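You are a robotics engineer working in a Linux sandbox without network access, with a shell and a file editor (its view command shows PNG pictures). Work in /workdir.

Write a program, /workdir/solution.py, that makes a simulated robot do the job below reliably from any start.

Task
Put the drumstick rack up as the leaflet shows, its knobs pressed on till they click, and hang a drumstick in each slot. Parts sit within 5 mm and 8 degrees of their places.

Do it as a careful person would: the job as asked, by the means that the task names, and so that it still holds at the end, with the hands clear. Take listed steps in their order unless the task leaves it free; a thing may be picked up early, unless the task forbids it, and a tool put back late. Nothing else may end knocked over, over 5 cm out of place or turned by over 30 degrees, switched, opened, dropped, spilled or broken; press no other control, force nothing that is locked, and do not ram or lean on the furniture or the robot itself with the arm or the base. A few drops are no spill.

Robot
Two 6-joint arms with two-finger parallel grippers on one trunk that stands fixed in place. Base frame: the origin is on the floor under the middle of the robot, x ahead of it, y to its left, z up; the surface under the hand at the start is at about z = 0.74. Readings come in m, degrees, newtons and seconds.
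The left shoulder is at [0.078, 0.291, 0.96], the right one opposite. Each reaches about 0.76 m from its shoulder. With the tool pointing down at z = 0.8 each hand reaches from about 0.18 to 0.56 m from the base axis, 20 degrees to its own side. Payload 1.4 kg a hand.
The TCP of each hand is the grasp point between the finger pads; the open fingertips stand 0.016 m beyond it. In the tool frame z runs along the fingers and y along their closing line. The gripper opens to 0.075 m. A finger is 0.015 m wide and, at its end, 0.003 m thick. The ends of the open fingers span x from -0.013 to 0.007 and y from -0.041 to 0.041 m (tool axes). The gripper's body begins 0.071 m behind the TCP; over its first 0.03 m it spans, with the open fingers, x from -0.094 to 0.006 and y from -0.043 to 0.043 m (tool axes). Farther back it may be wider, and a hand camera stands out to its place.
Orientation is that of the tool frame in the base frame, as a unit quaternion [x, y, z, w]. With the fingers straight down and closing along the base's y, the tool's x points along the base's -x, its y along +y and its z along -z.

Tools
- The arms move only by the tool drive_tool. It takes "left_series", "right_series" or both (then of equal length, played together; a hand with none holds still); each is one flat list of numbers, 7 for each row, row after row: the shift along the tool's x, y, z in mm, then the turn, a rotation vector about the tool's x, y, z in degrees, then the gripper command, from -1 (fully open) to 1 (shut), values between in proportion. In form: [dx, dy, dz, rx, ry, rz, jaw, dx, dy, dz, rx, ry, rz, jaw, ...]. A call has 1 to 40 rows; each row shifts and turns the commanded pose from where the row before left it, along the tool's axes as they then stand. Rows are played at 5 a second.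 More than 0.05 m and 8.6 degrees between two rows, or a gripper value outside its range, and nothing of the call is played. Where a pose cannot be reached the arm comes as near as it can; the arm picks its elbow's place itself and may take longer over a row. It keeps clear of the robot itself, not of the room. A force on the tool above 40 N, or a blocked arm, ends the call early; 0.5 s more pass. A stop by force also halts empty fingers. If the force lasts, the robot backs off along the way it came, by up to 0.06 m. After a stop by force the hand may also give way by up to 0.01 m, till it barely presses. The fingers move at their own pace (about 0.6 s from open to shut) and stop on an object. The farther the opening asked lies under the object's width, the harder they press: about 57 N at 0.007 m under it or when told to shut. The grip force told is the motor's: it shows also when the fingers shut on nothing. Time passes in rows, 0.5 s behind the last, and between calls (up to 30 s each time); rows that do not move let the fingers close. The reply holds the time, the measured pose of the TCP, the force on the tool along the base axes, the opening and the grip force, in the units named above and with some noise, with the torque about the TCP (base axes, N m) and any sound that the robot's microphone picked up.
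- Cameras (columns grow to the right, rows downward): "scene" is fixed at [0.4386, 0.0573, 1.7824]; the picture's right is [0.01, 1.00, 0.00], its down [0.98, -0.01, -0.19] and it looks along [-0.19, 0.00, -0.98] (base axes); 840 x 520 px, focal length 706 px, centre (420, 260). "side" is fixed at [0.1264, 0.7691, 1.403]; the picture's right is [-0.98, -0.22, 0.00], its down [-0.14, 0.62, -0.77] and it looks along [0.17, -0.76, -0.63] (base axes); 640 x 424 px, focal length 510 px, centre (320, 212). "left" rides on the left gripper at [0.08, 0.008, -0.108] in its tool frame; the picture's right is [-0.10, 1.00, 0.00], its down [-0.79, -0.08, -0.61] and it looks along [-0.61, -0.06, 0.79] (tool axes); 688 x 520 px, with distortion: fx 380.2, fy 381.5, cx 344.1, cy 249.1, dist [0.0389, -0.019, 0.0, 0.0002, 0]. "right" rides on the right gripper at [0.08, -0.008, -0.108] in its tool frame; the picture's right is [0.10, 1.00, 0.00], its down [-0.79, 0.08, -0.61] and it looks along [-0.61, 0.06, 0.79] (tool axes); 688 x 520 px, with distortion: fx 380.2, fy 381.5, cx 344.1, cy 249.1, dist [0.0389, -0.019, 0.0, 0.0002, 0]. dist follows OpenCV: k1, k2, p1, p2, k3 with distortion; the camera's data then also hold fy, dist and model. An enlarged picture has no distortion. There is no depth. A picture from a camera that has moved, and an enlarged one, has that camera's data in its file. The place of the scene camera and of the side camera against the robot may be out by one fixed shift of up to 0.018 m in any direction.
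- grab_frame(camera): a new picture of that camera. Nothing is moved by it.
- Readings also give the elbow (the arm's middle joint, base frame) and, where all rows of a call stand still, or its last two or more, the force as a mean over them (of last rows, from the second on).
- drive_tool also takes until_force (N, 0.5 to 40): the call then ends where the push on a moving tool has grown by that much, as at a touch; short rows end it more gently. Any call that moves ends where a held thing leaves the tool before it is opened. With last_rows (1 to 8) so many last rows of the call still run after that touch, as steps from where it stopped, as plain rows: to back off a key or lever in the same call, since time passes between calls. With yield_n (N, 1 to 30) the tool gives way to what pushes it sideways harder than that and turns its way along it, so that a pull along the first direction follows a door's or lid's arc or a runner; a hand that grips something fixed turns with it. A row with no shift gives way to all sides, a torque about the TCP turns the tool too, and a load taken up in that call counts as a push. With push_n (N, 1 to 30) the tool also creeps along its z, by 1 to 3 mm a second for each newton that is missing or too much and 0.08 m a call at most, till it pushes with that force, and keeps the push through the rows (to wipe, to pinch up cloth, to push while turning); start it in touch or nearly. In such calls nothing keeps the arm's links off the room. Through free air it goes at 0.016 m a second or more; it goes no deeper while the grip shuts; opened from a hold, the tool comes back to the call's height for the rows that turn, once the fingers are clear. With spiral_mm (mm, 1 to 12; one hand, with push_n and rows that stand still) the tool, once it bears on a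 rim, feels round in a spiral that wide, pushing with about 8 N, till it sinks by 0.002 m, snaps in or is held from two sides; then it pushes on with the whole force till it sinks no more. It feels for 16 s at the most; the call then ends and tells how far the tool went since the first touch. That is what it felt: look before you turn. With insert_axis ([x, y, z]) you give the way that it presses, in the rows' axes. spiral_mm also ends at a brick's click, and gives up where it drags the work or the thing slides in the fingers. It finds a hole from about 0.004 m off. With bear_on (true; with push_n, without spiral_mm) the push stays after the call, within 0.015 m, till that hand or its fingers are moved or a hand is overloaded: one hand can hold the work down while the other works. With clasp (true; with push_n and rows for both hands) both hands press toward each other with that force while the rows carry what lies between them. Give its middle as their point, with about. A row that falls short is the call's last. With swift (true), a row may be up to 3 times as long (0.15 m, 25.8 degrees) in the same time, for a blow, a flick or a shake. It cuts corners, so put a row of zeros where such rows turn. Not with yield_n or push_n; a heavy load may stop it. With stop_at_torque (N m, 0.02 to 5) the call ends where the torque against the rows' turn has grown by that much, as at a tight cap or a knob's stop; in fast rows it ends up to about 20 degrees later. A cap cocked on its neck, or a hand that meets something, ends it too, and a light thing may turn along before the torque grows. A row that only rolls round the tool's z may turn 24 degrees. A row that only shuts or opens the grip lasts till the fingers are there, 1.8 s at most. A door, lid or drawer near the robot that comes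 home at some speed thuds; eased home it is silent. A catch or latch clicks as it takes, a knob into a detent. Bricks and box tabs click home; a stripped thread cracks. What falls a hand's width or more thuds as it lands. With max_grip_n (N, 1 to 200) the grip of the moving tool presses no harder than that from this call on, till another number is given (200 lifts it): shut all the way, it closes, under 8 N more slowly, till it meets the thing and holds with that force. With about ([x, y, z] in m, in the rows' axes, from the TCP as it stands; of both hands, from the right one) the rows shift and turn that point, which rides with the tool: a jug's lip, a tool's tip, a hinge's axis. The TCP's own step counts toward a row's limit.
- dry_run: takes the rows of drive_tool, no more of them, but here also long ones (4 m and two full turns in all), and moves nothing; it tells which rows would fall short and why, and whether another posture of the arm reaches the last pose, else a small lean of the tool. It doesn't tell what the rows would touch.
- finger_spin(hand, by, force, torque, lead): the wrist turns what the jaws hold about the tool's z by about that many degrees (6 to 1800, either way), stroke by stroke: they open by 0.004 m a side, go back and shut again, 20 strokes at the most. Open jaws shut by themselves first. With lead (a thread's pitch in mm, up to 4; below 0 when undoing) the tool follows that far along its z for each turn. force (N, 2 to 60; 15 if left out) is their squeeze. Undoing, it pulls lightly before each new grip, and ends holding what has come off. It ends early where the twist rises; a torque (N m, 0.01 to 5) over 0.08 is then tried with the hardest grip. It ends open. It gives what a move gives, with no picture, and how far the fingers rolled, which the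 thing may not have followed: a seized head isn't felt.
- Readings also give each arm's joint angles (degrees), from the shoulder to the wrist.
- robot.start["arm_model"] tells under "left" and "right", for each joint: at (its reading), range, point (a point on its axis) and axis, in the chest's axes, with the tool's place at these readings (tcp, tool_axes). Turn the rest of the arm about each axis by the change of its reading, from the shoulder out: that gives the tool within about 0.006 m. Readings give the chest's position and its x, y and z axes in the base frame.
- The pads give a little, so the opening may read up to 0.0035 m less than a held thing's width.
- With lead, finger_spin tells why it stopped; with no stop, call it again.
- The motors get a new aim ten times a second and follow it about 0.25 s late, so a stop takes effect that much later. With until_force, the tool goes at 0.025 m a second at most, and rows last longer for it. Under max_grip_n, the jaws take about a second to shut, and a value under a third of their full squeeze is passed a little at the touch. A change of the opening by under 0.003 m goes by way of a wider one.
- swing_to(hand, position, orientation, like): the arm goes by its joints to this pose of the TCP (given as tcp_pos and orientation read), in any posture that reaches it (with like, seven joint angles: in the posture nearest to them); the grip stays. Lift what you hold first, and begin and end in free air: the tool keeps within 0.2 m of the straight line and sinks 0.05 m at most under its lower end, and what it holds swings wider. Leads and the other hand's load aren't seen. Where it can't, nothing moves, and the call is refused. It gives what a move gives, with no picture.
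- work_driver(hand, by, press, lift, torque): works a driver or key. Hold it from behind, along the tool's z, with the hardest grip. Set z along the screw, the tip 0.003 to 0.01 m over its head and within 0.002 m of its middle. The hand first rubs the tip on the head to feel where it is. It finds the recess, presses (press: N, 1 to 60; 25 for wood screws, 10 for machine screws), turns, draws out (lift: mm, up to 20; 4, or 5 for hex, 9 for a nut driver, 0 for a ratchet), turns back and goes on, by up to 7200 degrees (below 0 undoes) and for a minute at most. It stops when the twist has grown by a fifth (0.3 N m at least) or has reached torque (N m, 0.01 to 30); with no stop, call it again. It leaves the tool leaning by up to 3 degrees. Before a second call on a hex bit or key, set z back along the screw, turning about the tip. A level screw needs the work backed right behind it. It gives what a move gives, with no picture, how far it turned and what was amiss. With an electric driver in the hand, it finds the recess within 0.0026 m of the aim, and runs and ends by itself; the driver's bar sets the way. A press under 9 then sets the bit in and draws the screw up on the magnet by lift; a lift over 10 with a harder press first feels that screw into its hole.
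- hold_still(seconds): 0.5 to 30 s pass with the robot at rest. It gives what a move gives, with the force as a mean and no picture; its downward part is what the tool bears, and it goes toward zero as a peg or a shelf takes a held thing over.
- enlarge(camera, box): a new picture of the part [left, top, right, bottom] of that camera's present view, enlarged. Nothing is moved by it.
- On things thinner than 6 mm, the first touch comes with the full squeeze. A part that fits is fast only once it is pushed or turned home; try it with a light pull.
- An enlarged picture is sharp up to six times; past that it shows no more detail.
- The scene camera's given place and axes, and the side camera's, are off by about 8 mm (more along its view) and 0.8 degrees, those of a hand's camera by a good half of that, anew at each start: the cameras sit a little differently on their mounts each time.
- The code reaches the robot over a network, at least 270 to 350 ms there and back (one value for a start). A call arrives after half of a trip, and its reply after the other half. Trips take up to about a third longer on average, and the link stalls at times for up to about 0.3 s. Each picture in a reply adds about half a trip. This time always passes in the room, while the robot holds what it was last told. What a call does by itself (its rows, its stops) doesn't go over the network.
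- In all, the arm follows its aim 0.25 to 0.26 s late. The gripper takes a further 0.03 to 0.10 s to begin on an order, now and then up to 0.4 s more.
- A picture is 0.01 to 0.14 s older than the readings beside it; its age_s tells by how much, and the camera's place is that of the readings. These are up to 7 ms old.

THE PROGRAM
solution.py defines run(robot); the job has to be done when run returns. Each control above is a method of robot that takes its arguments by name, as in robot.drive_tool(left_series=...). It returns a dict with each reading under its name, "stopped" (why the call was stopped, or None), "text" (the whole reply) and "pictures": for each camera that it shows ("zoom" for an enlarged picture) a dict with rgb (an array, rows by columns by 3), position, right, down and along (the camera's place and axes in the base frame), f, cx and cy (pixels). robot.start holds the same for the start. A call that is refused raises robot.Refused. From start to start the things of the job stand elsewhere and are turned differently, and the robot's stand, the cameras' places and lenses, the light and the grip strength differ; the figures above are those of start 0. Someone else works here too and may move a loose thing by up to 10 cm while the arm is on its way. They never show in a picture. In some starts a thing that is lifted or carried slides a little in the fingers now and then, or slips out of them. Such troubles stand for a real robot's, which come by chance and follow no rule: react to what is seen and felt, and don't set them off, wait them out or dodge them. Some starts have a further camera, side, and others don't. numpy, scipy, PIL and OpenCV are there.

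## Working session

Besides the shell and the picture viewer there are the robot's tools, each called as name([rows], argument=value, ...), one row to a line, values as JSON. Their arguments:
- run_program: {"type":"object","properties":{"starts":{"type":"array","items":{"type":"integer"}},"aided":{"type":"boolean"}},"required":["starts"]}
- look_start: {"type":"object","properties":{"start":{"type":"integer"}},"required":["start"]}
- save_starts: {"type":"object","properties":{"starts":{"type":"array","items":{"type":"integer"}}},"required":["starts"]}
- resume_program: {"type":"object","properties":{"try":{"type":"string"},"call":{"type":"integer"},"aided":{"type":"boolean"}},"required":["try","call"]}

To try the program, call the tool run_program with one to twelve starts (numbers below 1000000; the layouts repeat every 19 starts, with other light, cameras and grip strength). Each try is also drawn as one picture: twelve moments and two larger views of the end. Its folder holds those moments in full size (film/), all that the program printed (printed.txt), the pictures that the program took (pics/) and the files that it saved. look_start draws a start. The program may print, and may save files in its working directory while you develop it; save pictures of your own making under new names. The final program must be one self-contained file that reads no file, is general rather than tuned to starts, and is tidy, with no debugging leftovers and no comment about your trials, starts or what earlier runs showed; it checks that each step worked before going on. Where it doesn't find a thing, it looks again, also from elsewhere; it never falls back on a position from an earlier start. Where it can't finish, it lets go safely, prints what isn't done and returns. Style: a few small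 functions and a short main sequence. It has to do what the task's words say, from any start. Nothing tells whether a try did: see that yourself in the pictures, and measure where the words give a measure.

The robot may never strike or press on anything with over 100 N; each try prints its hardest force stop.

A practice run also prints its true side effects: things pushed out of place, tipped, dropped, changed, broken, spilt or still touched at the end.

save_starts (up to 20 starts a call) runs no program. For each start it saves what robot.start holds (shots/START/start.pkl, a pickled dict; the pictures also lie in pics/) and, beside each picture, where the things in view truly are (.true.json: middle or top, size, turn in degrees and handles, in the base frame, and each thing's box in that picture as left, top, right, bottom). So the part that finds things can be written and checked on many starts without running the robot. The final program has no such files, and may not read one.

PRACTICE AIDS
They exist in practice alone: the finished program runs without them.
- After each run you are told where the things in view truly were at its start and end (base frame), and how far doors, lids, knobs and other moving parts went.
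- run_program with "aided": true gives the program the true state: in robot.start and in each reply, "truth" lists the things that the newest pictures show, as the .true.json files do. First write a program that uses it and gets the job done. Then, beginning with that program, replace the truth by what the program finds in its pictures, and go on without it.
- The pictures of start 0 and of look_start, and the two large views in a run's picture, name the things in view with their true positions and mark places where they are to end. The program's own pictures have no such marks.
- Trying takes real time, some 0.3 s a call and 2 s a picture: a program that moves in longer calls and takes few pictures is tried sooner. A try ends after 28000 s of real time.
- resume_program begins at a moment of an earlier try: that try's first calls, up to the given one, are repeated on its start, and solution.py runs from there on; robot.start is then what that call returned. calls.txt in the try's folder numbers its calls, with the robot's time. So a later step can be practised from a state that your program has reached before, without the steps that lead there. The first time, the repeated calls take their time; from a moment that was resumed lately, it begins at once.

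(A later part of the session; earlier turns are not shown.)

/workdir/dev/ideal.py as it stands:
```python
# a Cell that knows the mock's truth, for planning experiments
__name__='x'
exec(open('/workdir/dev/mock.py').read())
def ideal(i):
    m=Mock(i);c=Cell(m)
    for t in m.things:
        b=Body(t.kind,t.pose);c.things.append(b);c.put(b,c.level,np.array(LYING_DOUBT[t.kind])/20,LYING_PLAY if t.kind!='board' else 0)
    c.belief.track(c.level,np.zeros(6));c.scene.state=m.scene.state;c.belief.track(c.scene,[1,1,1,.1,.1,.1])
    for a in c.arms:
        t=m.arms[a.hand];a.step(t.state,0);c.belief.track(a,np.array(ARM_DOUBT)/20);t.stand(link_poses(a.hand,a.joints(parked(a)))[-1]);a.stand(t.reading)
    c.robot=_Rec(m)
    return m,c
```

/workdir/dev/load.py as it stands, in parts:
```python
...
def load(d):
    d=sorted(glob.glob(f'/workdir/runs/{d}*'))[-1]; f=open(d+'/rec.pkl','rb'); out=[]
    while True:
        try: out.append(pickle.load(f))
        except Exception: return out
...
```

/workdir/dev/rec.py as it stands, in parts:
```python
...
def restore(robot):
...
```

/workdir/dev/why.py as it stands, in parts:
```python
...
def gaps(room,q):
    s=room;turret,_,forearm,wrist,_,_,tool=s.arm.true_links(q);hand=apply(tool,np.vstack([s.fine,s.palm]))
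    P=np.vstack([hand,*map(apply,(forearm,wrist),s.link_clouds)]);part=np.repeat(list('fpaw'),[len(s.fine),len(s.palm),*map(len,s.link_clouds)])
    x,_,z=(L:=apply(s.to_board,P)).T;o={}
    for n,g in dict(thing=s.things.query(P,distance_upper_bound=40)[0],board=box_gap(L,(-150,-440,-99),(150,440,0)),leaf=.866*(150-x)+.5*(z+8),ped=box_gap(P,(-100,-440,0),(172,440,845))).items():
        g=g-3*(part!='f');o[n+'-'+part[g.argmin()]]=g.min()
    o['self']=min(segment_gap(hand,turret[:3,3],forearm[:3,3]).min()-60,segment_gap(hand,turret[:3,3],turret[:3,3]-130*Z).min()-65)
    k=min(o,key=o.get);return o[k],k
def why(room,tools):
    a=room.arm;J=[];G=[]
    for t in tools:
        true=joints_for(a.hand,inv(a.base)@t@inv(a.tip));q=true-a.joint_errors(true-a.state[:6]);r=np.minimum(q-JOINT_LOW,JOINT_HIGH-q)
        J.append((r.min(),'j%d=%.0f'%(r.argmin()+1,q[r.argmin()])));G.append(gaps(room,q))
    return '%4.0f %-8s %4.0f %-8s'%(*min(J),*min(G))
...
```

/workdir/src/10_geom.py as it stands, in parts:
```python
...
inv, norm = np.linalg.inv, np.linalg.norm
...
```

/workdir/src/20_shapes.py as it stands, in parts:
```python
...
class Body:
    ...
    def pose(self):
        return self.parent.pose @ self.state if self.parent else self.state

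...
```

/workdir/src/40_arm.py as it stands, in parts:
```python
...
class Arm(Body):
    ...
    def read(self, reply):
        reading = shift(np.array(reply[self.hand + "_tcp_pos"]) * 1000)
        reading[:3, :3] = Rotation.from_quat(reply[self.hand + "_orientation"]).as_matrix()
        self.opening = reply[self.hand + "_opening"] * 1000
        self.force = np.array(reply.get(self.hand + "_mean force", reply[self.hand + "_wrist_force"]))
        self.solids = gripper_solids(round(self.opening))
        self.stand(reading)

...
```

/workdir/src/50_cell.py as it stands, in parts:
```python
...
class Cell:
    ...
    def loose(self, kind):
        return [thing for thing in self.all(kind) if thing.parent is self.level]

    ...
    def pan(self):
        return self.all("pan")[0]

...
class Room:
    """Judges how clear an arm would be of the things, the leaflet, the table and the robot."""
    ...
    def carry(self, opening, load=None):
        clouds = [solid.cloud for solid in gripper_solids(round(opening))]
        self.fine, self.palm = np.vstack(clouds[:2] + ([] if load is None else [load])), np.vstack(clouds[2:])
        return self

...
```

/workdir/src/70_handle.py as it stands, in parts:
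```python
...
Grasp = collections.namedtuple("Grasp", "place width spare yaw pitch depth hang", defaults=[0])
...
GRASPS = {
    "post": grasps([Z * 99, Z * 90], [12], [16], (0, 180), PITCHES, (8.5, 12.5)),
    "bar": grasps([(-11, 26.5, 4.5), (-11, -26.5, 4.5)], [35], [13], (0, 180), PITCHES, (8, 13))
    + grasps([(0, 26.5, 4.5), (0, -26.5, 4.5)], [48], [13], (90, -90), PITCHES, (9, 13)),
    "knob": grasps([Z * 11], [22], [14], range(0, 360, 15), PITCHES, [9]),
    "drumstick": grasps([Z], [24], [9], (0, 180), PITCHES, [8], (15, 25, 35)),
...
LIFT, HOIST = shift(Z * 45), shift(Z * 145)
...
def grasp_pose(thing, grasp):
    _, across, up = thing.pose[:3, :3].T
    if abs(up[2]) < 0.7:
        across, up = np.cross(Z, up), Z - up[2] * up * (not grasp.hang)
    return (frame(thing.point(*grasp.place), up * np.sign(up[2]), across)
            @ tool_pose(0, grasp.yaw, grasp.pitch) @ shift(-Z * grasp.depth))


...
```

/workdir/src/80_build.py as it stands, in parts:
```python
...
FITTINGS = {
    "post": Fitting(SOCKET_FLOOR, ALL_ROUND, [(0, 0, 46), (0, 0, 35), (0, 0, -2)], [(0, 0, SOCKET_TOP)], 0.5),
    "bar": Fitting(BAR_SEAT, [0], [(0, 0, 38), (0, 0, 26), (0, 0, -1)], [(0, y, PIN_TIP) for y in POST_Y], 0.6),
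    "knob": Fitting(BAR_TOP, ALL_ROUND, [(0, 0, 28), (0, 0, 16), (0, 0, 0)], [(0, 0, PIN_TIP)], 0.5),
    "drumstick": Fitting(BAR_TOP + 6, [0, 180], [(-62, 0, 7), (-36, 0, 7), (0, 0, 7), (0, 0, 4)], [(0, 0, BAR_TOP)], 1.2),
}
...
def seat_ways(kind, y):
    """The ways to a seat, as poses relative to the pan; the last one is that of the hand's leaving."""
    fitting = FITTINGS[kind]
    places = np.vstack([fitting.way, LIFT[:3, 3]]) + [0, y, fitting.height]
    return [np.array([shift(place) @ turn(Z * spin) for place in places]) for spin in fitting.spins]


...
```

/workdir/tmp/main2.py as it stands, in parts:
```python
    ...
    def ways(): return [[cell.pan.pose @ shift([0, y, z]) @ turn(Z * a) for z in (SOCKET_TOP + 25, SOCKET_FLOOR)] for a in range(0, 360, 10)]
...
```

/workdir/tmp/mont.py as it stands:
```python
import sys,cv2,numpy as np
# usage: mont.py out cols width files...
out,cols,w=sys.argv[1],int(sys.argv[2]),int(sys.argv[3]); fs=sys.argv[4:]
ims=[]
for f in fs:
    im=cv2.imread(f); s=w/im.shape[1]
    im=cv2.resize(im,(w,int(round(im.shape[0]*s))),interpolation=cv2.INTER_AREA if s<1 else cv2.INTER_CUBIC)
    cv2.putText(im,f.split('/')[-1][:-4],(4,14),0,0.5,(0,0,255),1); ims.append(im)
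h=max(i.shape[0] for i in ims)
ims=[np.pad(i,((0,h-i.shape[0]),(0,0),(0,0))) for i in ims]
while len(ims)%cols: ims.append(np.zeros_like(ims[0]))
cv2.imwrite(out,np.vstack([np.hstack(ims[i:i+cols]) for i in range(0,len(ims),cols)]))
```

run_program(starts=[0,4], aided=true)

```text
start 0: the program ran to its end; ended at 198 s after 74 calls; force stops 0; side effects: none; picture: runs/010_start0/film.png
truly, at the start (base frame, m): rack post middle [0.42, -0.211, 0.77], turned -90.0 degrees; rack post middle [0.42, -0.276, 0.77], turned -90.0 degrees; slotted bar middle [0.275, 0.02, 0.766], turned -90.0 degrees; chicken drumstick middle [0.273, 0.349, 0.775], turned 3.0 degrees; chicken drumstick middle [0.324, 0.311, 0.775], turned 176.0 degrees; chicken drumstick middle [0.372, 0.349, 0.775], turned 2.0 degrees; chicken drumstick middle [0.415, 0.311, 0.775], turned -175.0 degrees; chicken drumstick middle [0.468, 0.349, 0.775], turned -2.0 degrees; post knob middle [0.333, -0.11, 0.764], turned 165.0 degrees; post knob middle [0.254, -0.278, 0.764], turned -41.0 degrees; long yellow board middle [0.37, 0.04, 0.755], turned -90.0 degrees; drip pan middle [0.42, 0.02, 0.771], turned -90.0 degrees; steel chicken tray middle [0.37, 0.33, 0.761], turned -90.0 degrees; drumstick rack leaflet middle [0.624, 0.029, 0.873], turned -91.0 degrees
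truly, at the end (base frame, m): rack post middle [0.42, -0.211, 0.77], turned -90.0 degrees; rack post middle [0.42, 0.17, 0.838], turned 2.0 degrees; slotted bar middle [0.275, 0.02, 0.766], turned -90.0 degrees; chicken drumstick middle [0.273, 0.349, 0.775], turned 3.0 degrees; chicken drumstick middle [0.324, 0.311, 0.775], turned 176.0 degrees; chicken drumstick middle [0.372, 0.349, 0.775], turned 2.0 degrees; chicken drumstick middle [0.415, 0.311, 0.775], turned -175.0 degrees; chicken drumstick middle [0.468, 0.349, 0.775], turned -2.0 degrees; post knob middle [0.333, -0.11, 0.764], turned 165.0 degrees; post knob middle [0.254, -0.278, 0.764], turned -41.0 degrees; long yellow board middle [0.37, 0.04, 0.755], turned -90.0 degrees; drip pan middle [0.42, 0.02, 0.771], turned -90.0 degrees; steel chicken tray middle [0.37, 0.33, 0.761], turned -90.0 degrees; drumstick rack leaflet middle [0.624, 0.029, 0.873], turned -91.0 degrees

start 4: the program ran to its end; ended at 308 s after 112 calls; force stops 0; side effects: drum bar is still touched; picture: runs/010_start4/film.png
truly, at the start (base frame, m): rack post middle [0.42, -0.21, 0.77], turned -90.0 degrees; rack post middle [0.42, -0.275, 0.77], turned -90.0 degrees; slotted bar middle [0.275, 0.02, 0.766], turned -90.0 degrees; chicken drumstick middle [0.273, 0.349, 0.775], turned 3.0 degrees; chicken drumstick middle [0.324, 0.311, 0.775], turned 176.0 degrees; chicken drumstick middle [0.372, 0.349, 0.775], turned 2.0 degrees; chicken drumstick middle [0.414, 0.311, 0.775], turned -175.0 degrees; chicken drumstick middle [0.468, 0.349, 0.775], turned -2.0 degrees; post knob middle [0.438, -0.309, 0.764], turned 13.0 degrees; post knob middle [0.244, -0.337, 0.764], turned -24.0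 degrees; drip pan middle [0.42, 0.02, 0.771], turned -90.0 degrees; long yellow board middle [0.37, 0.04, 0.755], turned -90.0 degrees; steel chicken tray middle [0.37, 0.33, 0.761], turned -90.0 degrees; drumstick rack leaflet middle [0.625, 0.026, 0.873], turned -88.0 degrees
truly, at the end (base frame, m): rack post middle [0.42, -0.13, 0.838], turned -1.0 degrees; rack post middle [0.42, 0.17, 0.838], turned 22.0 degrees; slotted bar middle [0.418, 0.019, 0.943], turned -91.0 degrees; chicken drumstick middle [0.273, 0.349, 0.775], turned 3.0 degrees; chicken drumstick middle [0.324, 0.311, 0.775], turned 176.0 degrees; chicken drumstick middle [0.372, 0.349, 0.775], turned 2.0 degrees; chicken drumstick middle [0.414, 0.311, 0.775], turned -175.0 degrees; chicken drumstick middle [0.468, 0.349, 0.775], turned -2.0 degrees; post knob middle [0.438, -0.309, 0.764], turned 13.0 degrees; post knob middle [0.244, -0.337, 0.764], turned -24.0 degrees; drip pan middle [0.42, 0.02, 0.771], turned -90.0 degrees; long yellow board middle [0.37, 0.04, 0.755], turned -90.0 degrees; drumstick rack leaflet middle [0.625, 0.026, 0.873], turned -88.0 degrees; steel chicken tray middle [0.37, 0.33, 0.761], turned -90.0 degrees
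EXC <run_path>.Setback: the pan is not where it should be
```

```bash
cd /workdir; cut -c1-220 runs/010_start0/log.txt | tail -n 95
```

```text
[5 7s]   study ['scene'] bar:0.97 pan:0.97 L[0.0, 0.0, 0.0] R[0.0, 0.0, 0.0] 0.1s
[5 7s]   study ['scene', 'left', 'right'] bar:0.95 pan:0.98 L[-2.4, 12.0, 12.8] R[0.1, 2.7, 6.1] 0.4s
[5 7s] bar [(0.93, 273, 19, 762), (np.float64(0.9), 273, 19, 762), (np.float64(0.68), 273, -34, 762), (np.float64(0.67), 274, 72, 762), (np.float64(0.54), 274, 125, 762)]
[5 7s] board [(np.float64(0.92), 369, 41, 753), (np.float64(0.61), 369, -12, 753), (np.float64(0.59), 369, 119, 753), (np.float64(0.59), 369, -48, 753)]
[5 7s] pan [(1.01, 419, 20, 753), (np.float64(0.97), 419, 20, 753), (np.float64(0.53), 290, 387, 754), (np.float64(0.4), 433, 271, 753), (np.float64(0.37), 288, 272, 753)]
[5 7s] tray [(np.float64(0.97), 369, 330, 754), (np.float64(0.76), 318, 329, 753), (np.float64(0.57), 431, 330, 753), (np.float64(0.5), 351, 99, 754)]
[7 27s]   study ['left'] bar:0.89 boar:0.77 pan:0.91 tray:0.92 L[-2.4, -5.0, -1.4] R[-0.4, 0.3, 0.4] 0.4s
[9 34s]   study ['right'] bar:0.84 boar:0.81 pan:0.91 tray:0.88 L[0.0, 0.0, -0.0] R[5.7, -3.0, -2.8] 0.5s
[9 34s] bar [(0.92, 274, 19, 764), (np.float64(0.88), 274, 19, 764), (np.float64(0.7), 274, -34, 764), (np.float64(0.69), 274, 72, 764), (np.float64(0.58), 274, -87, 764)]
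[9 34s] board [(0.93, 369, 40, 755), (np.float64(0.89), 369, 40, 755), (np.float64(0.63), 369, 8, 755), (np.float64(0.58), 369, 100, 755), (np.float64(0.58), 369, -48, 755)]
[9 34s] pan [(0.98, 419, 20, 755), (np.float64(0.94), 419, 20, 755), (np.float64(0.4), 431, 270, 755), (np.float64(0.33), 427, 210, 756), (np.float64(0.32), 290, 273, 755)]
[9 34s] tray [(np.float64(0.98), 369, 330, 755), (0.96, 360, 330, 755), (np.float64(0.74), 261, 330, 755), (np.float64(0.57), 428, 330, 756), (np.float64(0.55), 491, 330, 755)]
[9 34s] post [(np.float64(0.75), 340, -276, 770), (np.float64(0.74), 339, -211, 771), (np.float64(0.61), 499, -212, 771), (np.float64(0.61), 498, -277, 771), (np.float64(0.36), 241, 278, 761), (np.float64(0.36), 454, 411
[9 34s] knob [(np.float64(0.85), 332, -111, 755), (np.float64(0.68), 332, -111, 772), (np.float64(0.64), 253, -279, 754), (np.float64(0.55), 341, -107, 763), (np.float64(0.53), 252, -279, 772), (np.float64(0.41), 244, -2
[9 34s] drumstick [(np.float64(0.83), 327, 364, 773), (np.float64(0.81), 374, 296, 773), (np.float64(0.78), 276, 296, 772), (np.float64(0.74), 409, 364, 772), (np.float64(0.71), 465, 296, 772), (np.float64(0.5), 269, 460
[11 60s]   study ['right'] bar:0.76 boar:0.76 pan:0.95 tray:0.95 post:0.93 knob:0.89 drum:0.84 drum:0.72 drum:0.69 drum:0.64 drum:0.74 L[0.3, -0.0, 0.0] R[1.6, 0.9, 1.4] 0.4s
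[11 60s]      err bar[-0.5, -0.6, 2.6] drum[-0.9, -1.1, 3.0] drum[-1.4, -1.4, 1.8] drum[0.6, -0.3, 3.1] drum[-2.1, -0.3, 1.7]
[13 64s]   study ['left'] boar:0.60 pan:0.93 tray:0.98 drum:0.96 drum:0.81 drum:0.88 drum:0.90 drum:0.65 L[-2.6, -0.5, -1.0] R[-0.2, 0.0, -0.6] 0.4s
[13 64s]      err drum[-1.1, -0.9, 2.2] drum[-1.8, -1.0, 2.3]
[15 70s]   study ['right'] boar:0.95 pan:0.93 post:0.92 post:0.96 knob:0.82 knob:0.68 L[0.0, -0.0, -0.2] R[-0.5, 1.5, 0.3] 0.3s
[15 70s]      err post[0.9, -1.8, -1.7]
[17 74s]   study ['left'] bar:0.90 boar:0.67 pan:0.93 tray:0.96 drum:0.84 drum:0.53 drum:0.50 drum:0.58 drum:0.30 L[-1.3, 0.9, -0.7] R[0.0, -0.0, -0.2] 0.2s
[17 74s]      err drum[-1.9, -1.1, 1.6]
[19 78s]   study ['right'] bar:0.71 boar:0.94 pan:0.95 post:0.52 post:0.63 knob:0.66 L[-0.0, -0.0, 0.1] R[-0.2, -0.6, -0.0] 0.2s
[19 78s] [('bar', -95.5, -20.0, 8.2), ('boar', 0.0, 0.0, 0.0), ('pan', 49.8, -19.6, -0.1), ('tray', -2.6, 290.6, -0.0), ('post', -28.4, -315.0, 16.6), ('post', -28.7, -250.4, 16.1), ('knob', -37.2, -149.6, -0.3), ('knob'
[20 80s] SAVED call 20
[20 80s] grasp 11.011764705882353 ('right', 'post', array([ 340.16, -275.78,  771.56])) Grasp(place=array([ 0.,  0., 99.]), width=12, spare=16, yaw=0, pitch=-5, depth=8.5, hang=0)
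[22 86s]   study ['right'] boar:0.96 pan:0.91 post:0.82 post:0.93 L[0.1, 0.1, 0.2] R[1.3, -0.5, -0.2] 0.2s
[24 88s]   study ['right'] boar:0.94 pan:0.91 post:0.81 post:0.93 L[-0.0, 0.0, 0.0] R[-0.1, -0.8, -0.1] 0.3s
[25 91s] at grasp [-0.06 -0.1   0.57 -0.17 -0.   -0.04] [-0.63 -0.07  1.21]
[26 93s] opening 11.0 [-0.63 -0.31  1.19]
[28 95s]   study ['right'] boar:0.95 pan:0.92 post:0.88 post:0.91 L[0.0, 0.0, 0.0] R[0.3, -0.0, -0.6] 0.3s
[28 95s]      err post[-0.6, -1.0, -0.1] yaw -90.0 tilt 90 (est 90) GRIP [-0.2, 0.1, -0.5, -0.0, -0.4, 0.0]
[30 111s] arrived [-0.91 -4.    3.96 -1.19  1.94 -1.12] F [ 0.4 -0.5  1.3]
[31 111s]   study ['right'] post:0.89 L[0.0, 0.0, 0.0] R[0.0, 0.0, 0.0] 0.3s
[31 111s]      err post[-0.2, 0.8, 1.6] yaw -4.0 tilt 2 (est 2) GRIP [-0.2, 0.1, -0.9, -0.1, -0.4, -0.0]
[31 111s] doubt [1.97 3.26 2.39]
[31 111s] watch left from [-152.6     2.22  210.49]
[33 118s]   study ['left'] boar:0.73 pan:0.92 tray:0.98 post:0.86 drum:0.93 drum:0.72 drum:0.87 drum:0.86 drum:0.64 L[-0.0, 0.7, -0.3] R[-0.2, -0.6, -1.1] 0.4s
[33 118s]      err post[-0.6, -0.8, 1.6] yaw -4.0 tilt 2 (est 2) drum[-1.2, -1.1, 2.0] drum[-1.9, -0.9, 1.8] GRIP [0.7, 0.0, -1.6, 0.0, -0.6, -0.0]
[34 118s]   study ['left'] boar:0.79 pan:0.97 tray:0.95 post:0.97 L[0.1, -0.0, -0.0] R[-0.2, 0.0, 0.0] 0.3s
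[34 118s]      err post[-0.7, -0.8, 1.6] yaw -4.0 tilt 2 (est 2) GRIP [0.8, 0.0, -1.6, 0.0, -0.6, -0.0]
[34 118s] doubt [0.9  0.23 1.  ]
[34 118s] watch left from [  0.   190.    62.46]
[36 126s]   study ['left'] bar:0.58 boar:0.58 pan:0.78 tray:0.94 post:0.88 post:0.70 knob:0.75 knob:0.40 drum:0.60 drum:0.92 L[-1.7, 0.1, -1.9] R[-0.6, -0.2, -1.8] 0.4s
[36 126s]      err post[-0.5, -1.0, -0.8] yaw -4.0 tilt 2 (est 2) knob[-2.0, -1.6, -1.7] drum[-2.4, -1.1, 0.0] GRIP [0.7, 0.0, -1.7, 0.1, -0.6, 0.0]
[37 126s]   study ['left'] bar:0.30 boar:0.88 pan:0.76 post:0.90 post:0.58 knob:0.91 knob:0.88 L[-0.0, 0.1, 0.4] R[-0.2, -0.1, 0.6] 0.3s
[37 126s]      err post[-0.7, -1.1, -0.2] yaw -4.0 tilt 2 (est 2) GRIP [0.7, 0.0, -1.7, 0.1, -0.6, 0.0]
[37 126s] doubt [0.32 0.43 0.41]
[37 126s] watch left from [  0.   190.    62.46]
[39 129s]   study ['left'] bar:0.52 boar:0.54 pan:0.79 tray:0.96 post:0.79 post:0.74 knob:0.81 knob:0.50 drum:0.62 drum:0.92 L[0.2, 0.1, -0.4] R[-0.1, 0.0, -0.3] 0.3s
[39 129s]      err post[-0.7, -1.0, -0.6] yaw -4.0 tilt 2 (est 2) drum[-2.4, -1.1, 0.0] GRIP [0.7, 0.0, -1.7, 0.1, -0.6, 0.0]
[40 129s]   study ['left'] bar:0.33 boar:0.69 pan:0.74 tray:0.73 post:0.86 post:0.55 knob:0.89 knob:0.87 drum:0.86 L[0.0, 0.1, 0.1] R[-0.1, 0.0, 0.2] 0.3s
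[40 129s]      err post[-0.8, -1.0, -0.4] yaw -4.0 tilt 2 (est 2) drum[-2.4, -1.2, 0.2] GRIP [0.6, 0.0, -1.7, 0.2, -0.5, 0.0]
[40 129s] seen [-1.82 -5.88  1.15 -1.21  1.95 -1.28] F [-0.2  0.  -0.9]
[46 136s]   study ['left', 'right'] bar:0.55 boar:0.60 pan:0.81 tray:0.96 post:0.89 post:0.65 knob:0.81 knob:0.50 drum:0.59 drum:0.89 L[-0.0, 0.0, -0.1] R[-0.8, 0.2, -0.3] 0.3s
[46 136s]      err post[-1.1, -0.8, -1.2] yaw -2.0 tilt 0 (est 0) drum[-2.4, -1.2, 0.0] GRIP [0.7, 0.0, -1.7, 0.2, -0.5, 0.0]
[48 140s] entry [-0.58  0.13  0.4   0.23  0.23 -0.06] F [-0.73 -1.21  0.44]
[49 144s] onward [ 2.82  4.17  7.94  1.14 -1.26 -0.03] F [-1.86 -0.3   1.58]
[51 144s]   study ['left', 'right'] bar:0.55 boar:0.58 pan:0.77 tray:0.96 post:0.76 post:0.69 knob:0.81 knob:0.56 drum:0.80 drum:0.44 drum:0.91 drum:0.25 L[0.3, 0.1, 0.0] R[-1.4, 1.5, 1.6] 0.3s
[51 144s]      err post[-1.0, -0.5, -2.5] yaw 2.0 tilt 2 (est 2) GRIP [1.7, 0.0, -2.2, 0.7, -0.3, 0.1]
[51 144s] misfit (np.float64(7.238314158476656), np.float64(1.5703150759954323))
[55 148s]   study ['left', 'right'] bar:0.58 boar:0.59 pan:0.80 tray:0.96 post:0.83 post:0.62 knob:0.81 knob:0.56 drum:0.64 drum:0.89 L[-0.0, 0.1, -0.0] R[0.1, 0.1, 0.2] 0.3s
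[55 148s] INSTALLED post 150 (np.float64(5.137038099648825), np.float64(1.6934035033558454)) [  0.59 154.87   5.51]
[56 150s] SAVED call 56
[56 150s] grasp 0 None None
[56 150s] SETBACK no post can be reached
[58 157s]   study ['left'] bar:0.84 boar:0.75 pan:0.92 tray:0.97 post:0.74 post:0.67 knob:0.80 drum:0.89 drum:0.76 drum:0.88 drum:0.87 drum:0.57 L[0.7, -0.5, 0.1] R[-0.0, -0.1, 0.4] 0.2s
[60 165s]   study ['right'] bar:0.85 boar:0.82 pan:0.94 tray:0.88 post:0.83 post:0.91 knob:0.56 drum:0.59 drum:0.65 L[0.0, -0.0, 0.1] R[-0.2, 0.5, 0.1] 0.2s
[62 170s]   study ['right'] bar:0.88 boar:0.76 pan:0.96 tray:0.95 post:0.40 post:0.86 knob:0.86 drum:0.78 drum:0.75 drum:0.72 drum:0.80 drum:0.71 L[-0.1, -0.0, -0.0] R[0.9, -0.4, 0.1] 0.4s
[62 170s] post [(0.92, 339, -212, 769), (np.float64(0.87), 339, -212, 769), (np.float64(0.79), 497, -212, 768), (np.float64(0.51), 474, -144, 764), (np.float64(0.5), 472, 13, 765), (np.float64(0.48), 474, -110, 765), (np
[62 170s] grasp 0 None None
[62 170s] SETBACK no post can be reached
[64 175s]   study ['left'] bar:0.85 boar:0.76 pan:0.91 tray:0.97 post:0.85 knob:0.80 drum:0.89 drum:0.75 drum:0.92 drum:0.81 drum:0.54 post:0.57 L[-0.1, -0.5, 0.1] R[-0.0, -0.0, 0.0] 0.3s
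[66 180s]   study ['right'] bar:0.86 boar:0.80 pan:0.94 tray:0.89 post:0.84 knob:0.61 drum:0.61 drum:0.61 post:0.91 L[0.0, -0.0, 0.0] R[-0.5, 0.2, 0.1] 0.4s
[68 184s]   study ['right'] bar:0.88 boar:0.78 pan:0.95 tray:0.95 post:0.44 knob:0.82 drum:0.79 drum:0.69 drum:0.73 drum:0.86 drum:0.65 post:0.86 L[-0.0, -0.0, -0.0] R[0.6, -0.5, 0.0] 0.3s
[68 184s] post [(0.91, 339, -212, 769), (np.float64(0.89), 338, -212, 769), (np.float64(0.78), 498, -212, 768), (np.float64(0.53), 473, 15, 764), (np.float64(0.51), 473, -145, 765), (np.float64(0.1), 519, 47, 759), (np.f
[68 184s] grasp 0 None None
[68 184s] SETBACK no post can be reached
[70 189s]   study ['left'] bar:0.84 boar:0.76 pan:0.93 tray:0.97 post:0.86 knob:0.80 drum:0.89 drum:0.69 drum:0.92 drum:0.85 drum:0.59 post:0.48 L[0.1, -0.0, 0.1] R[-0.0, -0.0, -0.0] 0.2s
[72 193s]   study ['right'] bar:0.87 boar:0.82 pan:0.93 tray:0.91 post:0.81 knob:0.61 drum:0.68 drum:0.56 post:0.91 L[0.0, -0.0, 0.0] R[-0.4, 0.2, -0.1] 0.3s
[74 198s]   study ['right'] bar:0.90 boar:0.75 pan:0.96 tray:0.95 post:0.30 knob:0.82 drum:0.84 drum:0.70 drum:0.71 drum:0.82 drum:0.65 post:0.83 L[-0.0, -0.0, -0.0] R[0.6, -0.5, 0.2] 0.2s
[74 198s] post [(0.88, 339, -211, 769), (np.float64(0.85), 339, -211, 768), (np.float64(0.75), 499, -211, 768), (np.float64(0.52), 474, 11, 764), (np.float64(0.51), 472, 49, 765), (np.float64(0.51), 474, -113, 765), (np.
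[74 198s] real 320 s {'drive_tool': [39, 196.6], 'grab_frame': [32, 46.3], 'enlarge': [3, 5.0]} cpu 61
```

```bash
cd /workdir; cut -c1-220 runs/010_start4/log.txt | grep -v '^ *File\|^    [a-z]' | tail -n 60
```

```text
[68 198s] opening 10.9 [-3.99 -1.49  0.67]
[70 200s]   study ['right'] boar:0.91 pan:0.95 post:0.91 knob:0.74 L[-0.0, 0.0, 0.0] R[-0.4, 0.1, -0.3] 0.3s
[70 200s]      err post[0.4, 0.9, -1.9] yaw -90.0 tilt 89 (est 89) GRIP [-0.0, 0.2, -0.3, -0.0, -0.4, 0.1]
[71 209s] arrived [-4.   -2.82  7.68 -0.88  1.44 -1.18] F [-0.5  1.3 -1.8]
[72 209s]   study ['right'] tray:0.67 post:0.94 post:0.90 drum:0.69 drum:0.64 drum:0.76 drum:0.20 drum:0.62 L[0.0, 0.0, 0.0] R[-0.6, 0.4, 0.3] 0.4s
[72 209s]      err post[-0.7, 0.5, 1.1] yaw -3.0 tilt 2 (est 2) drum[-1.0, 3.8, 1.6] GRIP [0.1, 0.1, -0.6, -0.0, -0.4, 0.1]
[72 209s] doubt [0.95 2.9  1.36]
[72 209s] watch left from [-218.95   54.68  129.13]
[74 218s]   study ['left'] boar:0.80 pan:0.95 tray:0.89 post:0.80 post:0.92 drum:0.33 drum:0.50 L[0.9, 0.9, -0.9] R[-0.3, -0.3, -0.7] 0.4s
[74 218s]      err post[0.3, 1.3, -0.6] yaw -3.0 tilt 2 (est 2) drum[-1.0, 3.5, 1.4] GRIP [1.5, 0.1, -1.5, -0.0, -0.4, 0.1]
[75 218s]   study ['left'] boar:0.93 pan:0.97 post:0.97 L[0.1, 0.0, -0.2] R[-0.1, 0.0, -0.3] 0.3s
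[75 218s]      err post[0.1, 1.3, -1.1] yaw -3.0 tilt 2 (est 2) GRIP [1.7, 0.1, -1.4, 0.0, -0.4, 0.1]
[75 218s] doubt [0.71 0.35 0.43]
[75 218s] watch left from [ 49.17 183.52  62.46]
[77 227s]   study ['left'] bar:0.76 boar:0.87 pan:0.97 post:0.85 knob:0.84 knob:0.75 L[1.3, 0.3, 0.7] R[0.1, -0.0, 0.4] 0.2s
[77 227s]      err post[0.2, 1.4, -1.3] yaw -3.0 tilt 2 (est 2) GRIP [1.5, 0.1, -1.3, 0.1, -0.3, 0.1]
[78 227s]   study ['left'] boar:0.94 pan:0.98 post:0.95 knob:0.87 knob:0.92 L[0.1, 0.1, 0.3] R[0.1, 0.0, 0.2] 0.3s
[78 227s]      err post[0.3, 1.5, -1.0] yaw -3.0 tilt 2 (est 2) GRIP [1.4, 0.1, -1.3, 0.1, -0.3, 0.2]
[78 227s] doubt [0.27 0.47 0.21]
[78 227s] watch left from [-131.05   78.23  210.49]
[80 236s]   study ['left'] boar:0.80 pan:0.92 tray:0.89 post:0.71 post:0.85 L[-0.4, -0.2, 0.3] R[0.0, -0.0, -0.0] 0.2s
[80 236s]      err post[0.3, 1.6, -1.0] yaw -2.0 tilt 2 (est 2) GRIP [1.4, 0.1, -1.3, 0.1, -0.3, 0.2]
[81 236s]   study ['left'] boar:0.89 pan:0.98 post:0.94 L[-0.0, 0.0, -0.1] R[0.0, -0.0, 0.0] 0.3s
[81 236s]      err post[0.3, 1.6, -1.0] yaw -2.0 tilt 2 (est 2) GRIP [1.4, 0.1, -1.3, 0.1, -0.2, 0.1]
[81 236s] seen [-5.66 -3.71  6.5  -0.8   1.69 -1.42] F [-0.2 -0.1 -2.6]
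[84 239s]   study ['left', 'right'] bar:0.58 boar:0.66 pan:0.91 tray:0.92 post:0.85 post:0.86 drum:0.57 drum:0.73 drum:0.75 drum:0.42 drum:0.62 L[-0.2, -0.1, -0.2] R[0.8, 0.6, 1.0] 0.6s
[84 239s]      err post[-0.8, 1.3, -0.7] yaw -1.0 tilt 0 (est 0) drum[-1.0, 3.3, 1.4] GRIP [1.8, 0.1, -1.6, 0.0, -0.1, 0.1]
[89 248s] entry [-0.55  0.28 -0.33 -0.    0.01  0.17] F [ 2.4  -0.31 -3.23]
[90 251s] onward [ 1.89  0.87  2.46 -0.04 -0.77  0.18] F [-1.16 -0.06  1.34]
[92 251s]   study ['left', 'right'] bar:0.77 boar:0.67 pan:0.90 tray:0.87 post:0.77 post:0.82 drum:0.74 drum:0.73 drum:0.58 drum:0.31 drum:0.43 L[-0.0, 0.1, -0.1] R[-0.3, -0.2, -0.4] 0.5s
[92 251s]      err post[-0.3, 0.6, -0.6] yaw -1.0 tilt 1 (est 1) drum[-1.1, 3.2, 1.3] GRIP [1.7, 0.1, -1.8, 0.1, -0.2, 0.1]
[92 251s] misfit (np.float64(0.399802426023763), np.float64(0.6628825660288509))
[96 256s]   study ['left', 'right'] boar:0.72 pan:0.92 tray:0.92 post:0.86 post:0.87 drum:0.71 drum:0.81 drum:0.77 drum:0.20 drum:0.50 L[-0.0, 0.0, -0.0] R[-0.1, 0.2, 0.0] 0.3s
[96 256s]      err drum[-1.1, 3.3, 1.3]
[96 256s] INSTALLED post -150 (np.float64(0.5917260329387164), np.float64(0.1982615021518084)) [  -0.05 -150.38    4.45]
[97 258s] SAVED call 97
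[97 258s] grasp 8.513362384981155 ('left', 'bar', array([274.25,  21.26, 761.5 ])) Grasp(place=(0, 26.5, 4.5), width=48, spare=13, yaw=-90, pitch=20, depth=9, hang=0)
[99 266s]   study ['left'] bar:0.93 boar:0.97 pan:0.94 post:0.65 knob:0.73 L[0.5, 0.9, -0.1] R[-0.1, -0.1, 0.1] 0.4s
[101 269s]   study ['left'] bar:0.96 boar:0.97 pan:0.94 post:0.64 knob:0.80 L[0.4, -0.1, 0.3] R[-0.0, -0.0, 0.1] 0.2s
[104 274s] at grasp [ 0.02 -0.33  0.68  0.08 -0.09 -0.01] [ 1.61 -1.43 -0.71]
[105 276s] opening 47.4 [-0.24  0.12 -0.18]
[107 278s]   study ['left'] bar:0.90 boar:0.54 pan:0.95 post:0.84 knob:0.20 L[-0.9, 0.2, -0.3] R[0.0, 0.0, 0.0] 0.4s
[107 278s]      err bar[-1.2, 1.5, -0.5] yaw -90.0 tilt 0 (est 1) GRIP [-0.7, -0.0, -0.8, -0.4, -0.1, -0.2]
[109 299s] arrived [-2.45 -1.68 10.3  -0.01 -0.11 -0.3 ] F [-4.2  2.5 -3.1]
[110 299s]   study ['left'] bar:0.38 boar:0.92 pan:0.49 L[0.2, -0.2, 0.2] R[-0.0, -0.0, 0.0] 0.3s
[110 299s]      err bar[-0.2, -0.2, 7.3] yaw -91.0 tilt 6 (est 1) GRIP [-0.6, -0.0, -0.8, -0.4, 0.6, -0.1]
[110 299s] doubt [0.75 0.8  0.88]
[110 299s] watch right from [-214.11 -245.93   96.31]
[112 307s]   study ['right'] bar:0.92 boar:0.41 tray:0.94 post:0.86 drum:0.82 drum:0.79 drum:0.70 drum:0.57 drum:0.81 L[-0.2, 0.3, -0.2] R[0.9, 0.7, 1.7] 0.2s
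[112 307s]      err bar[-0.8, -0.7, 1.6] yaw -91.0 tilt 6 (est 5) drum[-0.8, 2.6, 1.3] GRIP [-0.6, -0.0, 2.8, -0.5, 5.2, -0.1]
[112 307s] SETBACK the pan is not where it should be
[112 307s] Traceback (most recent call last):
         ~~~~^^^
    ~~~~~~~^^^^^^^^^^^^^^^
    ~~~~~~~~~~^^^^^^^^^^^^^^
    ~~~~~~~~^^^^^^^^^^^^^^^^^^^^^^^^^^^^^^^^^^^^^^^^^^^^^^^^^^^^^^^^^^^^^^
    ~~~~~~~^^^^^^^^^^^^^^^^^^^^^^^^^^^^^^^^^^^^^^^^^^^^^
<run_path>.Setback: the pan is not where it should be

[112 307s] real 529 s {'drive_tool': [65, 359.6], 'grab_frame': [41, 63.1], 'enlarge': [6, 10.7]} cpu 83
```

```bash
cd /workdir/runs; python ../tmp/mont.py ../tmp/a.png 3 660 010_start0/v045.jpg 010_start0/v050.jpg 010_start0/v054.jpg 010_start4/v107.jpg 010_start4/v110.jpg 010_start4/v112.jpg; grep -n 'entry\|onward\|misfit\|INST' 010_start4/log.txt
```

```text
61:[54 173s] entry [-0.36 -0.29 -0.44 -0.03  0.13 -0.15] F [ 0.61  0.19 -2.51]
62:[55 176s] onward [-0.69  1.76  3.28  0.08  0.14  0.32] F [-2.46 -1.94  1.1 ]
65:[57 176s] misfit (np.float64(2.0215935526041293), np.float64(0.22350476746783704))
67:[61 181s] INSTALLED post 150 (np.float64(1.3361528548946349), np.float64(0.1119943020742236)) [ -0.96 149.97   4.93]
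100:[89 248s] entry [-0.55  0.28 -0.33 -0.    0.01  0.17] F [ 2.4  -0.31 -3.23]
101:[90 251s] onward [ 1.89  0.87  2.46 -0.04 -0.77  0.18] F [-1.16 -0.06  1.34]
104:[92 251s] misfit (np.float64(0.399802426023763), np.float64(0.6628825660288509))
107:[96 256s] INSTALLED post -150 (np.float64(0.5917260329387164), np.float64(0.1982615021518084)) [  -0.05 -150.38    4.45]
```

View /workdir/tmp/a.png

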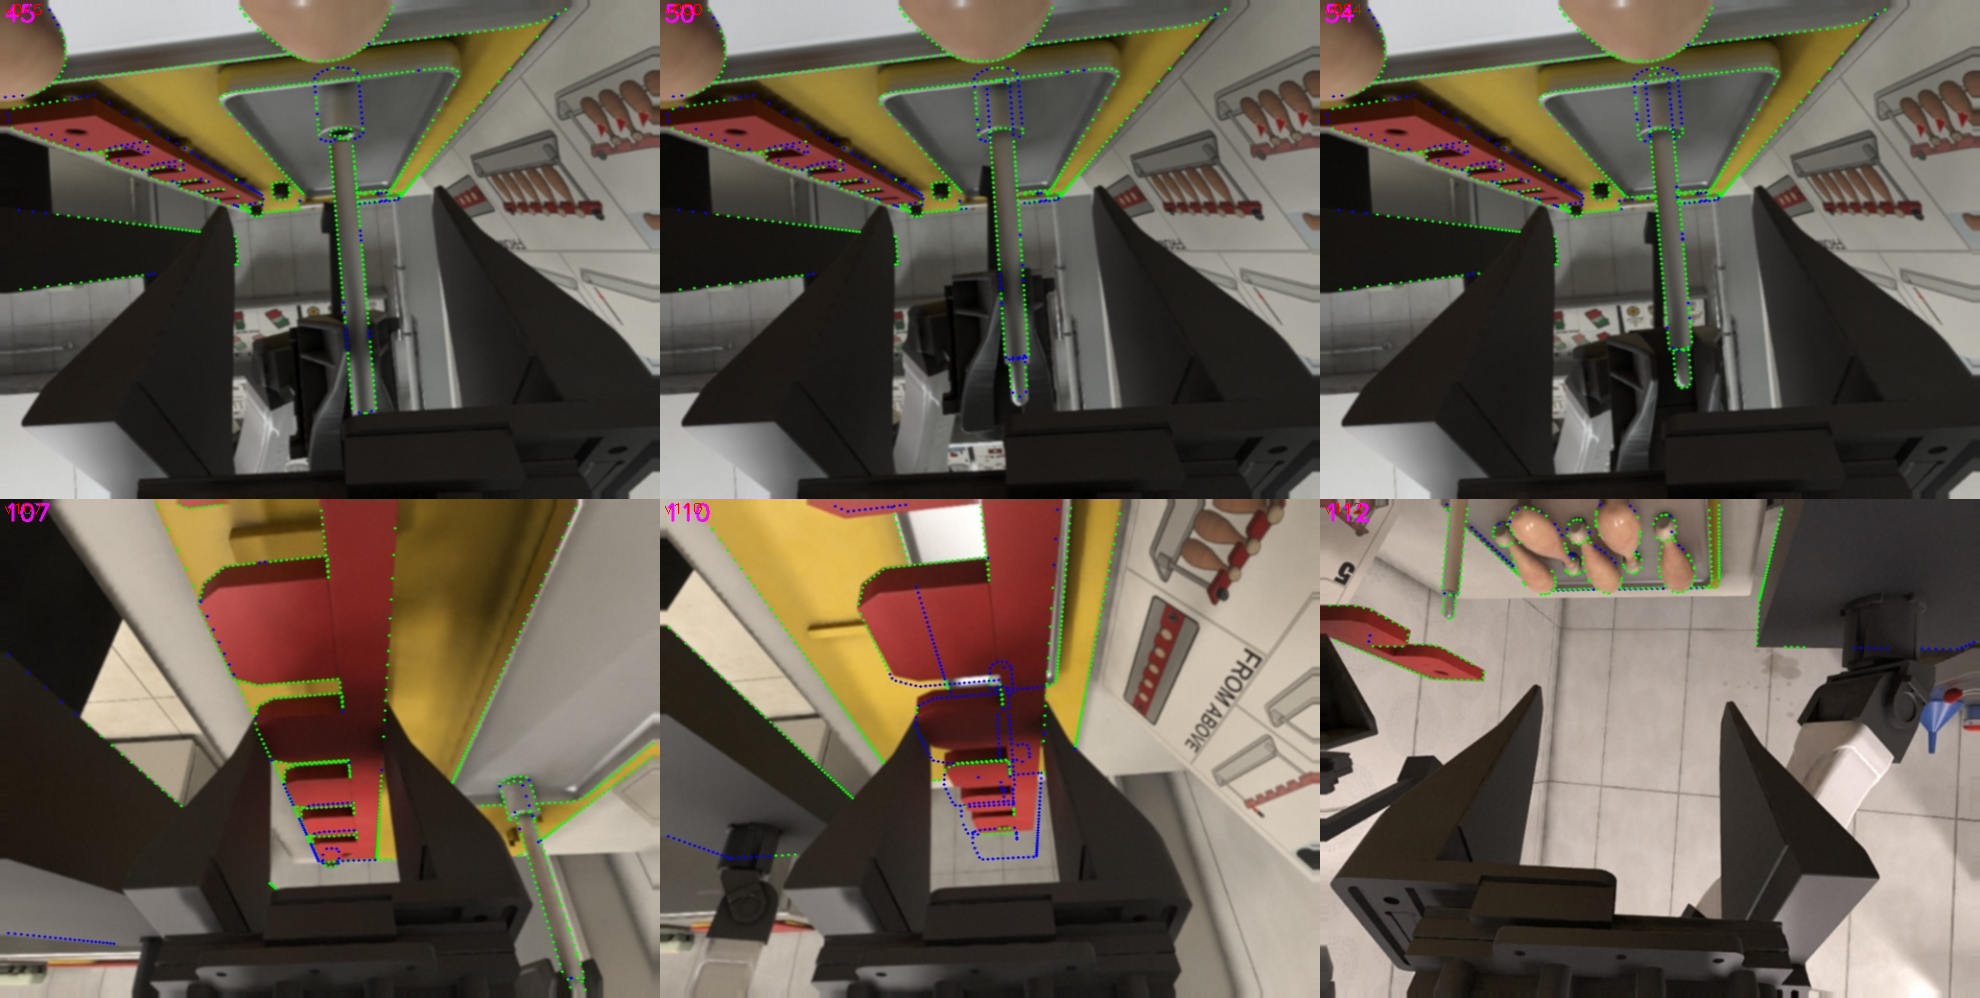

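```bash
cd /workdir; ls runs/010_start0/*.pkl; cat >> dev/why.py <<'E'
def reload(run,call):
    R=[r for r in load(run) if r[3] is not None];r=[x for x in R if x[1]==call][0][3]
    class S: start=r
    return restore(S)
E
sed -i 's/box_gap(P,(-100,-440,0),(172,440,845))/box_gap(P,(-80,-433,0),(162,433,857))/; s/g=g-3\*/g=g-4*/' dev/why.py
cat > tmp/q.py <<'E'
exec(open('/workdir/dev/why.py').read())
c=reload('010_start0',56)
for a in c.arms: print(a.hand,a.state[:18])
t=c.loose('post')[0];ways=[c.pan.pose@w for w in seat_ways('post',-150)]
print(t.pose)
for a in c.arms:
  room=Room(c,a,[t],alone=True).carry(28)
  for g in GRASPS['post']:
    if g.place[2]!=99 or g.depth>9 or abs(g.pitch)>30: continue
    tool=grasp_pose(t,g);hold=inv(t.pose)@tool
    W=[why(room,w@hold) for w in ways];k=np.argmax([min(float(x.split()[0])-2,4*(float(x.split()[2])-1)) for x in W])
    print(a.hand,g.yaw,g.pitch,'|',why(room,[tool,LIFT@tool]),'|',k*10,W[k])
E
python tmp/q.py
```

```text
runs/010_start0/cell_1504.pkl
runs/010_start0/cell_797.pkl
runs/010_start0/rec.pkl
left [  0.29  -0.77   0.07  -4.61   0.76   1.63   0.     0.03   0.1    0.28   0.93   0.   -18.23   1.75   1.66   0.2   -0.23  -0.04]
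right [-0.17  0.33 -0.18  1.68 -0.04 -5.19  0.    0.04  0.03  0.59  0.89  0.    6.    2.58 -1.87 -0.34 -0.86 -0.03]
[[   0.     -0.      1.    339.52]
 [   0.02    1.      0.   -211.45]
 [  -1.      0.02    0.    768.64]
 [   0.      0.      0.      1.  ]]
left 0 -30 |  -19 j4=107      1 thing-f  | 310   71 j4=-17     63 board-p 
left 0 -24 |  -16 j4=104      1 thing-f  | 300   60 j5=75      33 thing-p 
left 0 -18 |  -12 j4=100     -2 board-f  | 330   51 j4=-37     18 thing-p 
left 0 -13 |   -9 j4=97      -3 board-f  | 280   32 j5=47      18 thing-p 
left 0 -10 |   -9 j3=13      -4 board-f  | 280   32 j5=47      14 thing-p 
left 0 -7.5 |   -9 j3=13      -4 board-f  | 280   31 j5=46       9 board-p 
left 0 -5 |   -9 j3=13      -5 board-f  | 270   18 j5=33       4 board-p 
left 0 0 |   -9 j3=13      -4 board-f  | 0   12 j5=153     -6 board-p 
left 0 6 |   -9 j3=13      -5 board-f  | 240  -28 j4=-116   -11 board-p 
left 0 12 |   -9 j3=13      -4 board-f  | 30  -55 j4=-143   -10 board-p 
left 0 20 |   -9 j3=13      -2 board-f  | 40  -65 j4=-153   -11 board-p 
left 0 28 |   -9 j3=13      -0 board-f  | 220  -61 j4=-149   -14 board-p 
left 180 -30 |   -9 j3=13       6 board-f  | 90  -87 j4=-175   -51 board-w 
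left 180 -24 |   -9 j3=13       5 board-f  | 120  -94 j4=-182   -41 board-w 
left 180 -18 |   -9 j3=13       2 thing-f  | 130  -99 j4=-187   -28 board-w 
left 180 -13 |   -9 j3=13       3 thing-f  | 90 -101 j4=-189   -24 board-w 
left 180 -10 |   -9 j3=13       2 thing-f  | 70 -101 j4=-189   -24 board-w 
left 180 -7.5 |   -9 j3=13       1 board-f  | 310  -63 j6=-181   -16 board-w 
left 180 -5 |   -9 j3=13       1 board-f  | 350  -55 j6=173    -13 board-a 
left 180 0 |   -9 j3=13      -1 board-f  | 250  -61 j6=-179    -1 thing-p 
left 180 6 |   -9 j6=-127    -3 board-f  | 20   -9 j6=-127    -1 thing-p 
left 180 12 |  -11 j6=-129    -5 board-f  | 20   -2 j5=167      3 thing-p 
left 180 20 |  -15 j4=103     -6 board-f  | 20    6 j5=159     18 thing-f 
left 180 28 |  -20 j4=108     -6 board-f  | 20   14 j5=151     32 thing-p 
right 0 -30 |  -22 j4=110    -58 leaf-w   | 60   34 j3=141     63 board-p 
right 0 -24 |   -6 j4=94     -47 leaf-w   | 60   29 j3=146     30 thing-p 
right 0 -18 |    7 j4=81     -30 leaf-w   | 60   25 j3=150     18 thing-p 
right 0 -13 |   15 j4=73     -15 leaf-w   | 60   21 j4=-67      8 thing-p 
right 0 -10 |   20 j4=68      -6 leaf-w   | 70   10 j5=25       3 thing-p 
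right 0 -7.5 |   24 j4=64       2 leaf-w   | 80   -2 j5=13       7 thing-p 
right 0 -5 |   28 j4=60       7 board-f  | 80   -3 j5=12       4 board-p 
right 0 0 |   36 j4=52       8 board-f  | 0  -24 j4=-112    -6 board-p 
right 0 6 |   45 j4=43       7 board-f  | 30  -48 j4=-136   -21 board-p 
right 0 12 |   54 j4=34       7 board-f  | 270 -103 j4=-191   -24 board-p 
right 0 20 |   59 j3=116      6 board-f  | 240  -99 j4=-187   -24 board-p 
right 0 28 |   50 j3=125      6 board-f  | 230  -95 j4=-183   -31 board-w 
right 180 -30 |  -40 j6=-158     6 board-f  | 0  -69 j4=-157   -53 board-a 
right 180 -24 |  -40 j6=-158     6 board-f  | 0  -66 j4=-154   -52 board-a 
right 180 -18 |  -40 j6=-158     7 board-f  | 20  -64 j6=182    -40 board-w 
right 180 -13 |  -41 j6=-159     7 board-f  | 20  -65 j6=183    -30 board-a 
right 180 -10 |  -41 j6=-159     7 board-f  | 30  -59 j4=-147   -20 board-a 
right 180 -7.5 |  -41 j6=-159     7 board-f  | 40  -56 j4=-144   -20 board-a 
right 180 -5 |  -42 j6=-160     7 board-f  | 40  -54 j6=-172   -14 board-a 
right 180 0 |  -42 j6=-160     8 board-f  | 330  -50 j6=-168    -2 thing-p 
right 180 6 |  -43 j6=-161     7 board-f  | 90  -10 j5=5       -2 thing-p 
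right 180 12 |  -44 j6=-162     7 board-f  | 100    0 j5=15       3 thing-p 
right 180 20 |  -45 j6=-163    -5 leaf-p   | 310    9 j5=156     18 thing-p 
right 180 28 |  -47 j6=-165   -22 leaf-p   | 310   16 j5=149     33 thing-p 
```

```bash
cd /workdir; cat > tmp/q.py <<'E'
exec(open('/workdir/dev/why.py').read())
c=reload('010_start0',56)
FITTINGS['post']=FITTINGS['post']._replace(way=[(0,0,46),(0,0,35),(0,0,9)])
t=c.loose('post')[0];ways=[c.pan.pose@w for w in seat_ways('post',-150)]
a=c.right
room=Room(c,a,[t],alone=True).carry(28)
for k in range(0,11):
    o=[]
    for z,p in ((99,-5),(90,-9),(80,-12),(70,-15)):
        g=Grasp(Z*z,12,16,0,p,8.5)
        tool=grasp_pose(t,g);hold=inv(t.pose)@tool
        if k==0: print(z,p,why(room,[tool,LIFT@tool]))
        o.append(why(room,ways[k]@hold))
    print(k*10,' | '.join(o))
E
python tmp/q.py
```

```text
99 -5   28 j4=60       7 board-f 
90 -9   24 j4=64       5 leaf-w  
80 -12   21 j4=67       4 leaf-w  
70 -15   18 j4=70       4 leaf-w  
0   -6 j4=-94     -0 thing-p  |    4 j4=-84     -1 thing-p  |    9 j4=-79     -3 thing-p  |   15 j4=-73     -2 thing-p 
10  -12 j4=-100    -0 thing-p  |   -3 j4=-91      0 thing-p  |    2 j4=-86     -1 thing-p  |    7 j4=-81     -1 thing-p 
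20  -15 j4=-103    -0 thing-p  |   -7 j4=-95      1 thing-p  |   -2 j4=-90      1 thing-p  |    3 j4=-85      3 thing-p 
30  -16 j4=-104    15 board-p  |   -7 j4=-95     14 board-p  |   -3 j4=-91     11 board-p  |    2 j4=-86      8 board-p 
40  -13 j4=-101     9 thing-p  |   -5 j4=-93     14 thing-p  |    0 j4=-88     11 board-p  |    5 j4=-83      8 board-p 
50   -9 j4=-97      9 thing-p  |    1 j4=-87     13 thing-p  |    6 j4=-82     11 board-p  |   12 j4=-76      8 board-p 
60   -1 j4=-89      0 thing-p  |    9 j4=-79      2 thing-p  |   16 j4=-72     -0 thing-p  |   22 j4=-66     -1 thing-p 
70    8 j5=23      -0 thing-p  |    9 j5=24       2 thing-p  |   11 j5=26      -0 thing-p  |   13 j5=28      -2 thing-p 
80   -3 j5=12       9 thing-p  |   -1 j5=14       8 thing-p  |    2 j5=17       7 thing-p  |    4 j5=19       6 thing-p 
90  -11 j5=4       15 board-p  |   -7 j5=8       14 board-p  |   -4 j5=11      11 board-p  |   -0 j5=15       8 board-p 
100  -31 j6=-149     3 thing-p  |  -12 j6=-130     2 thing-p  |   -2 j6=-120    -2 thing-p  |    1 j5=16      -3 thing-p 
```

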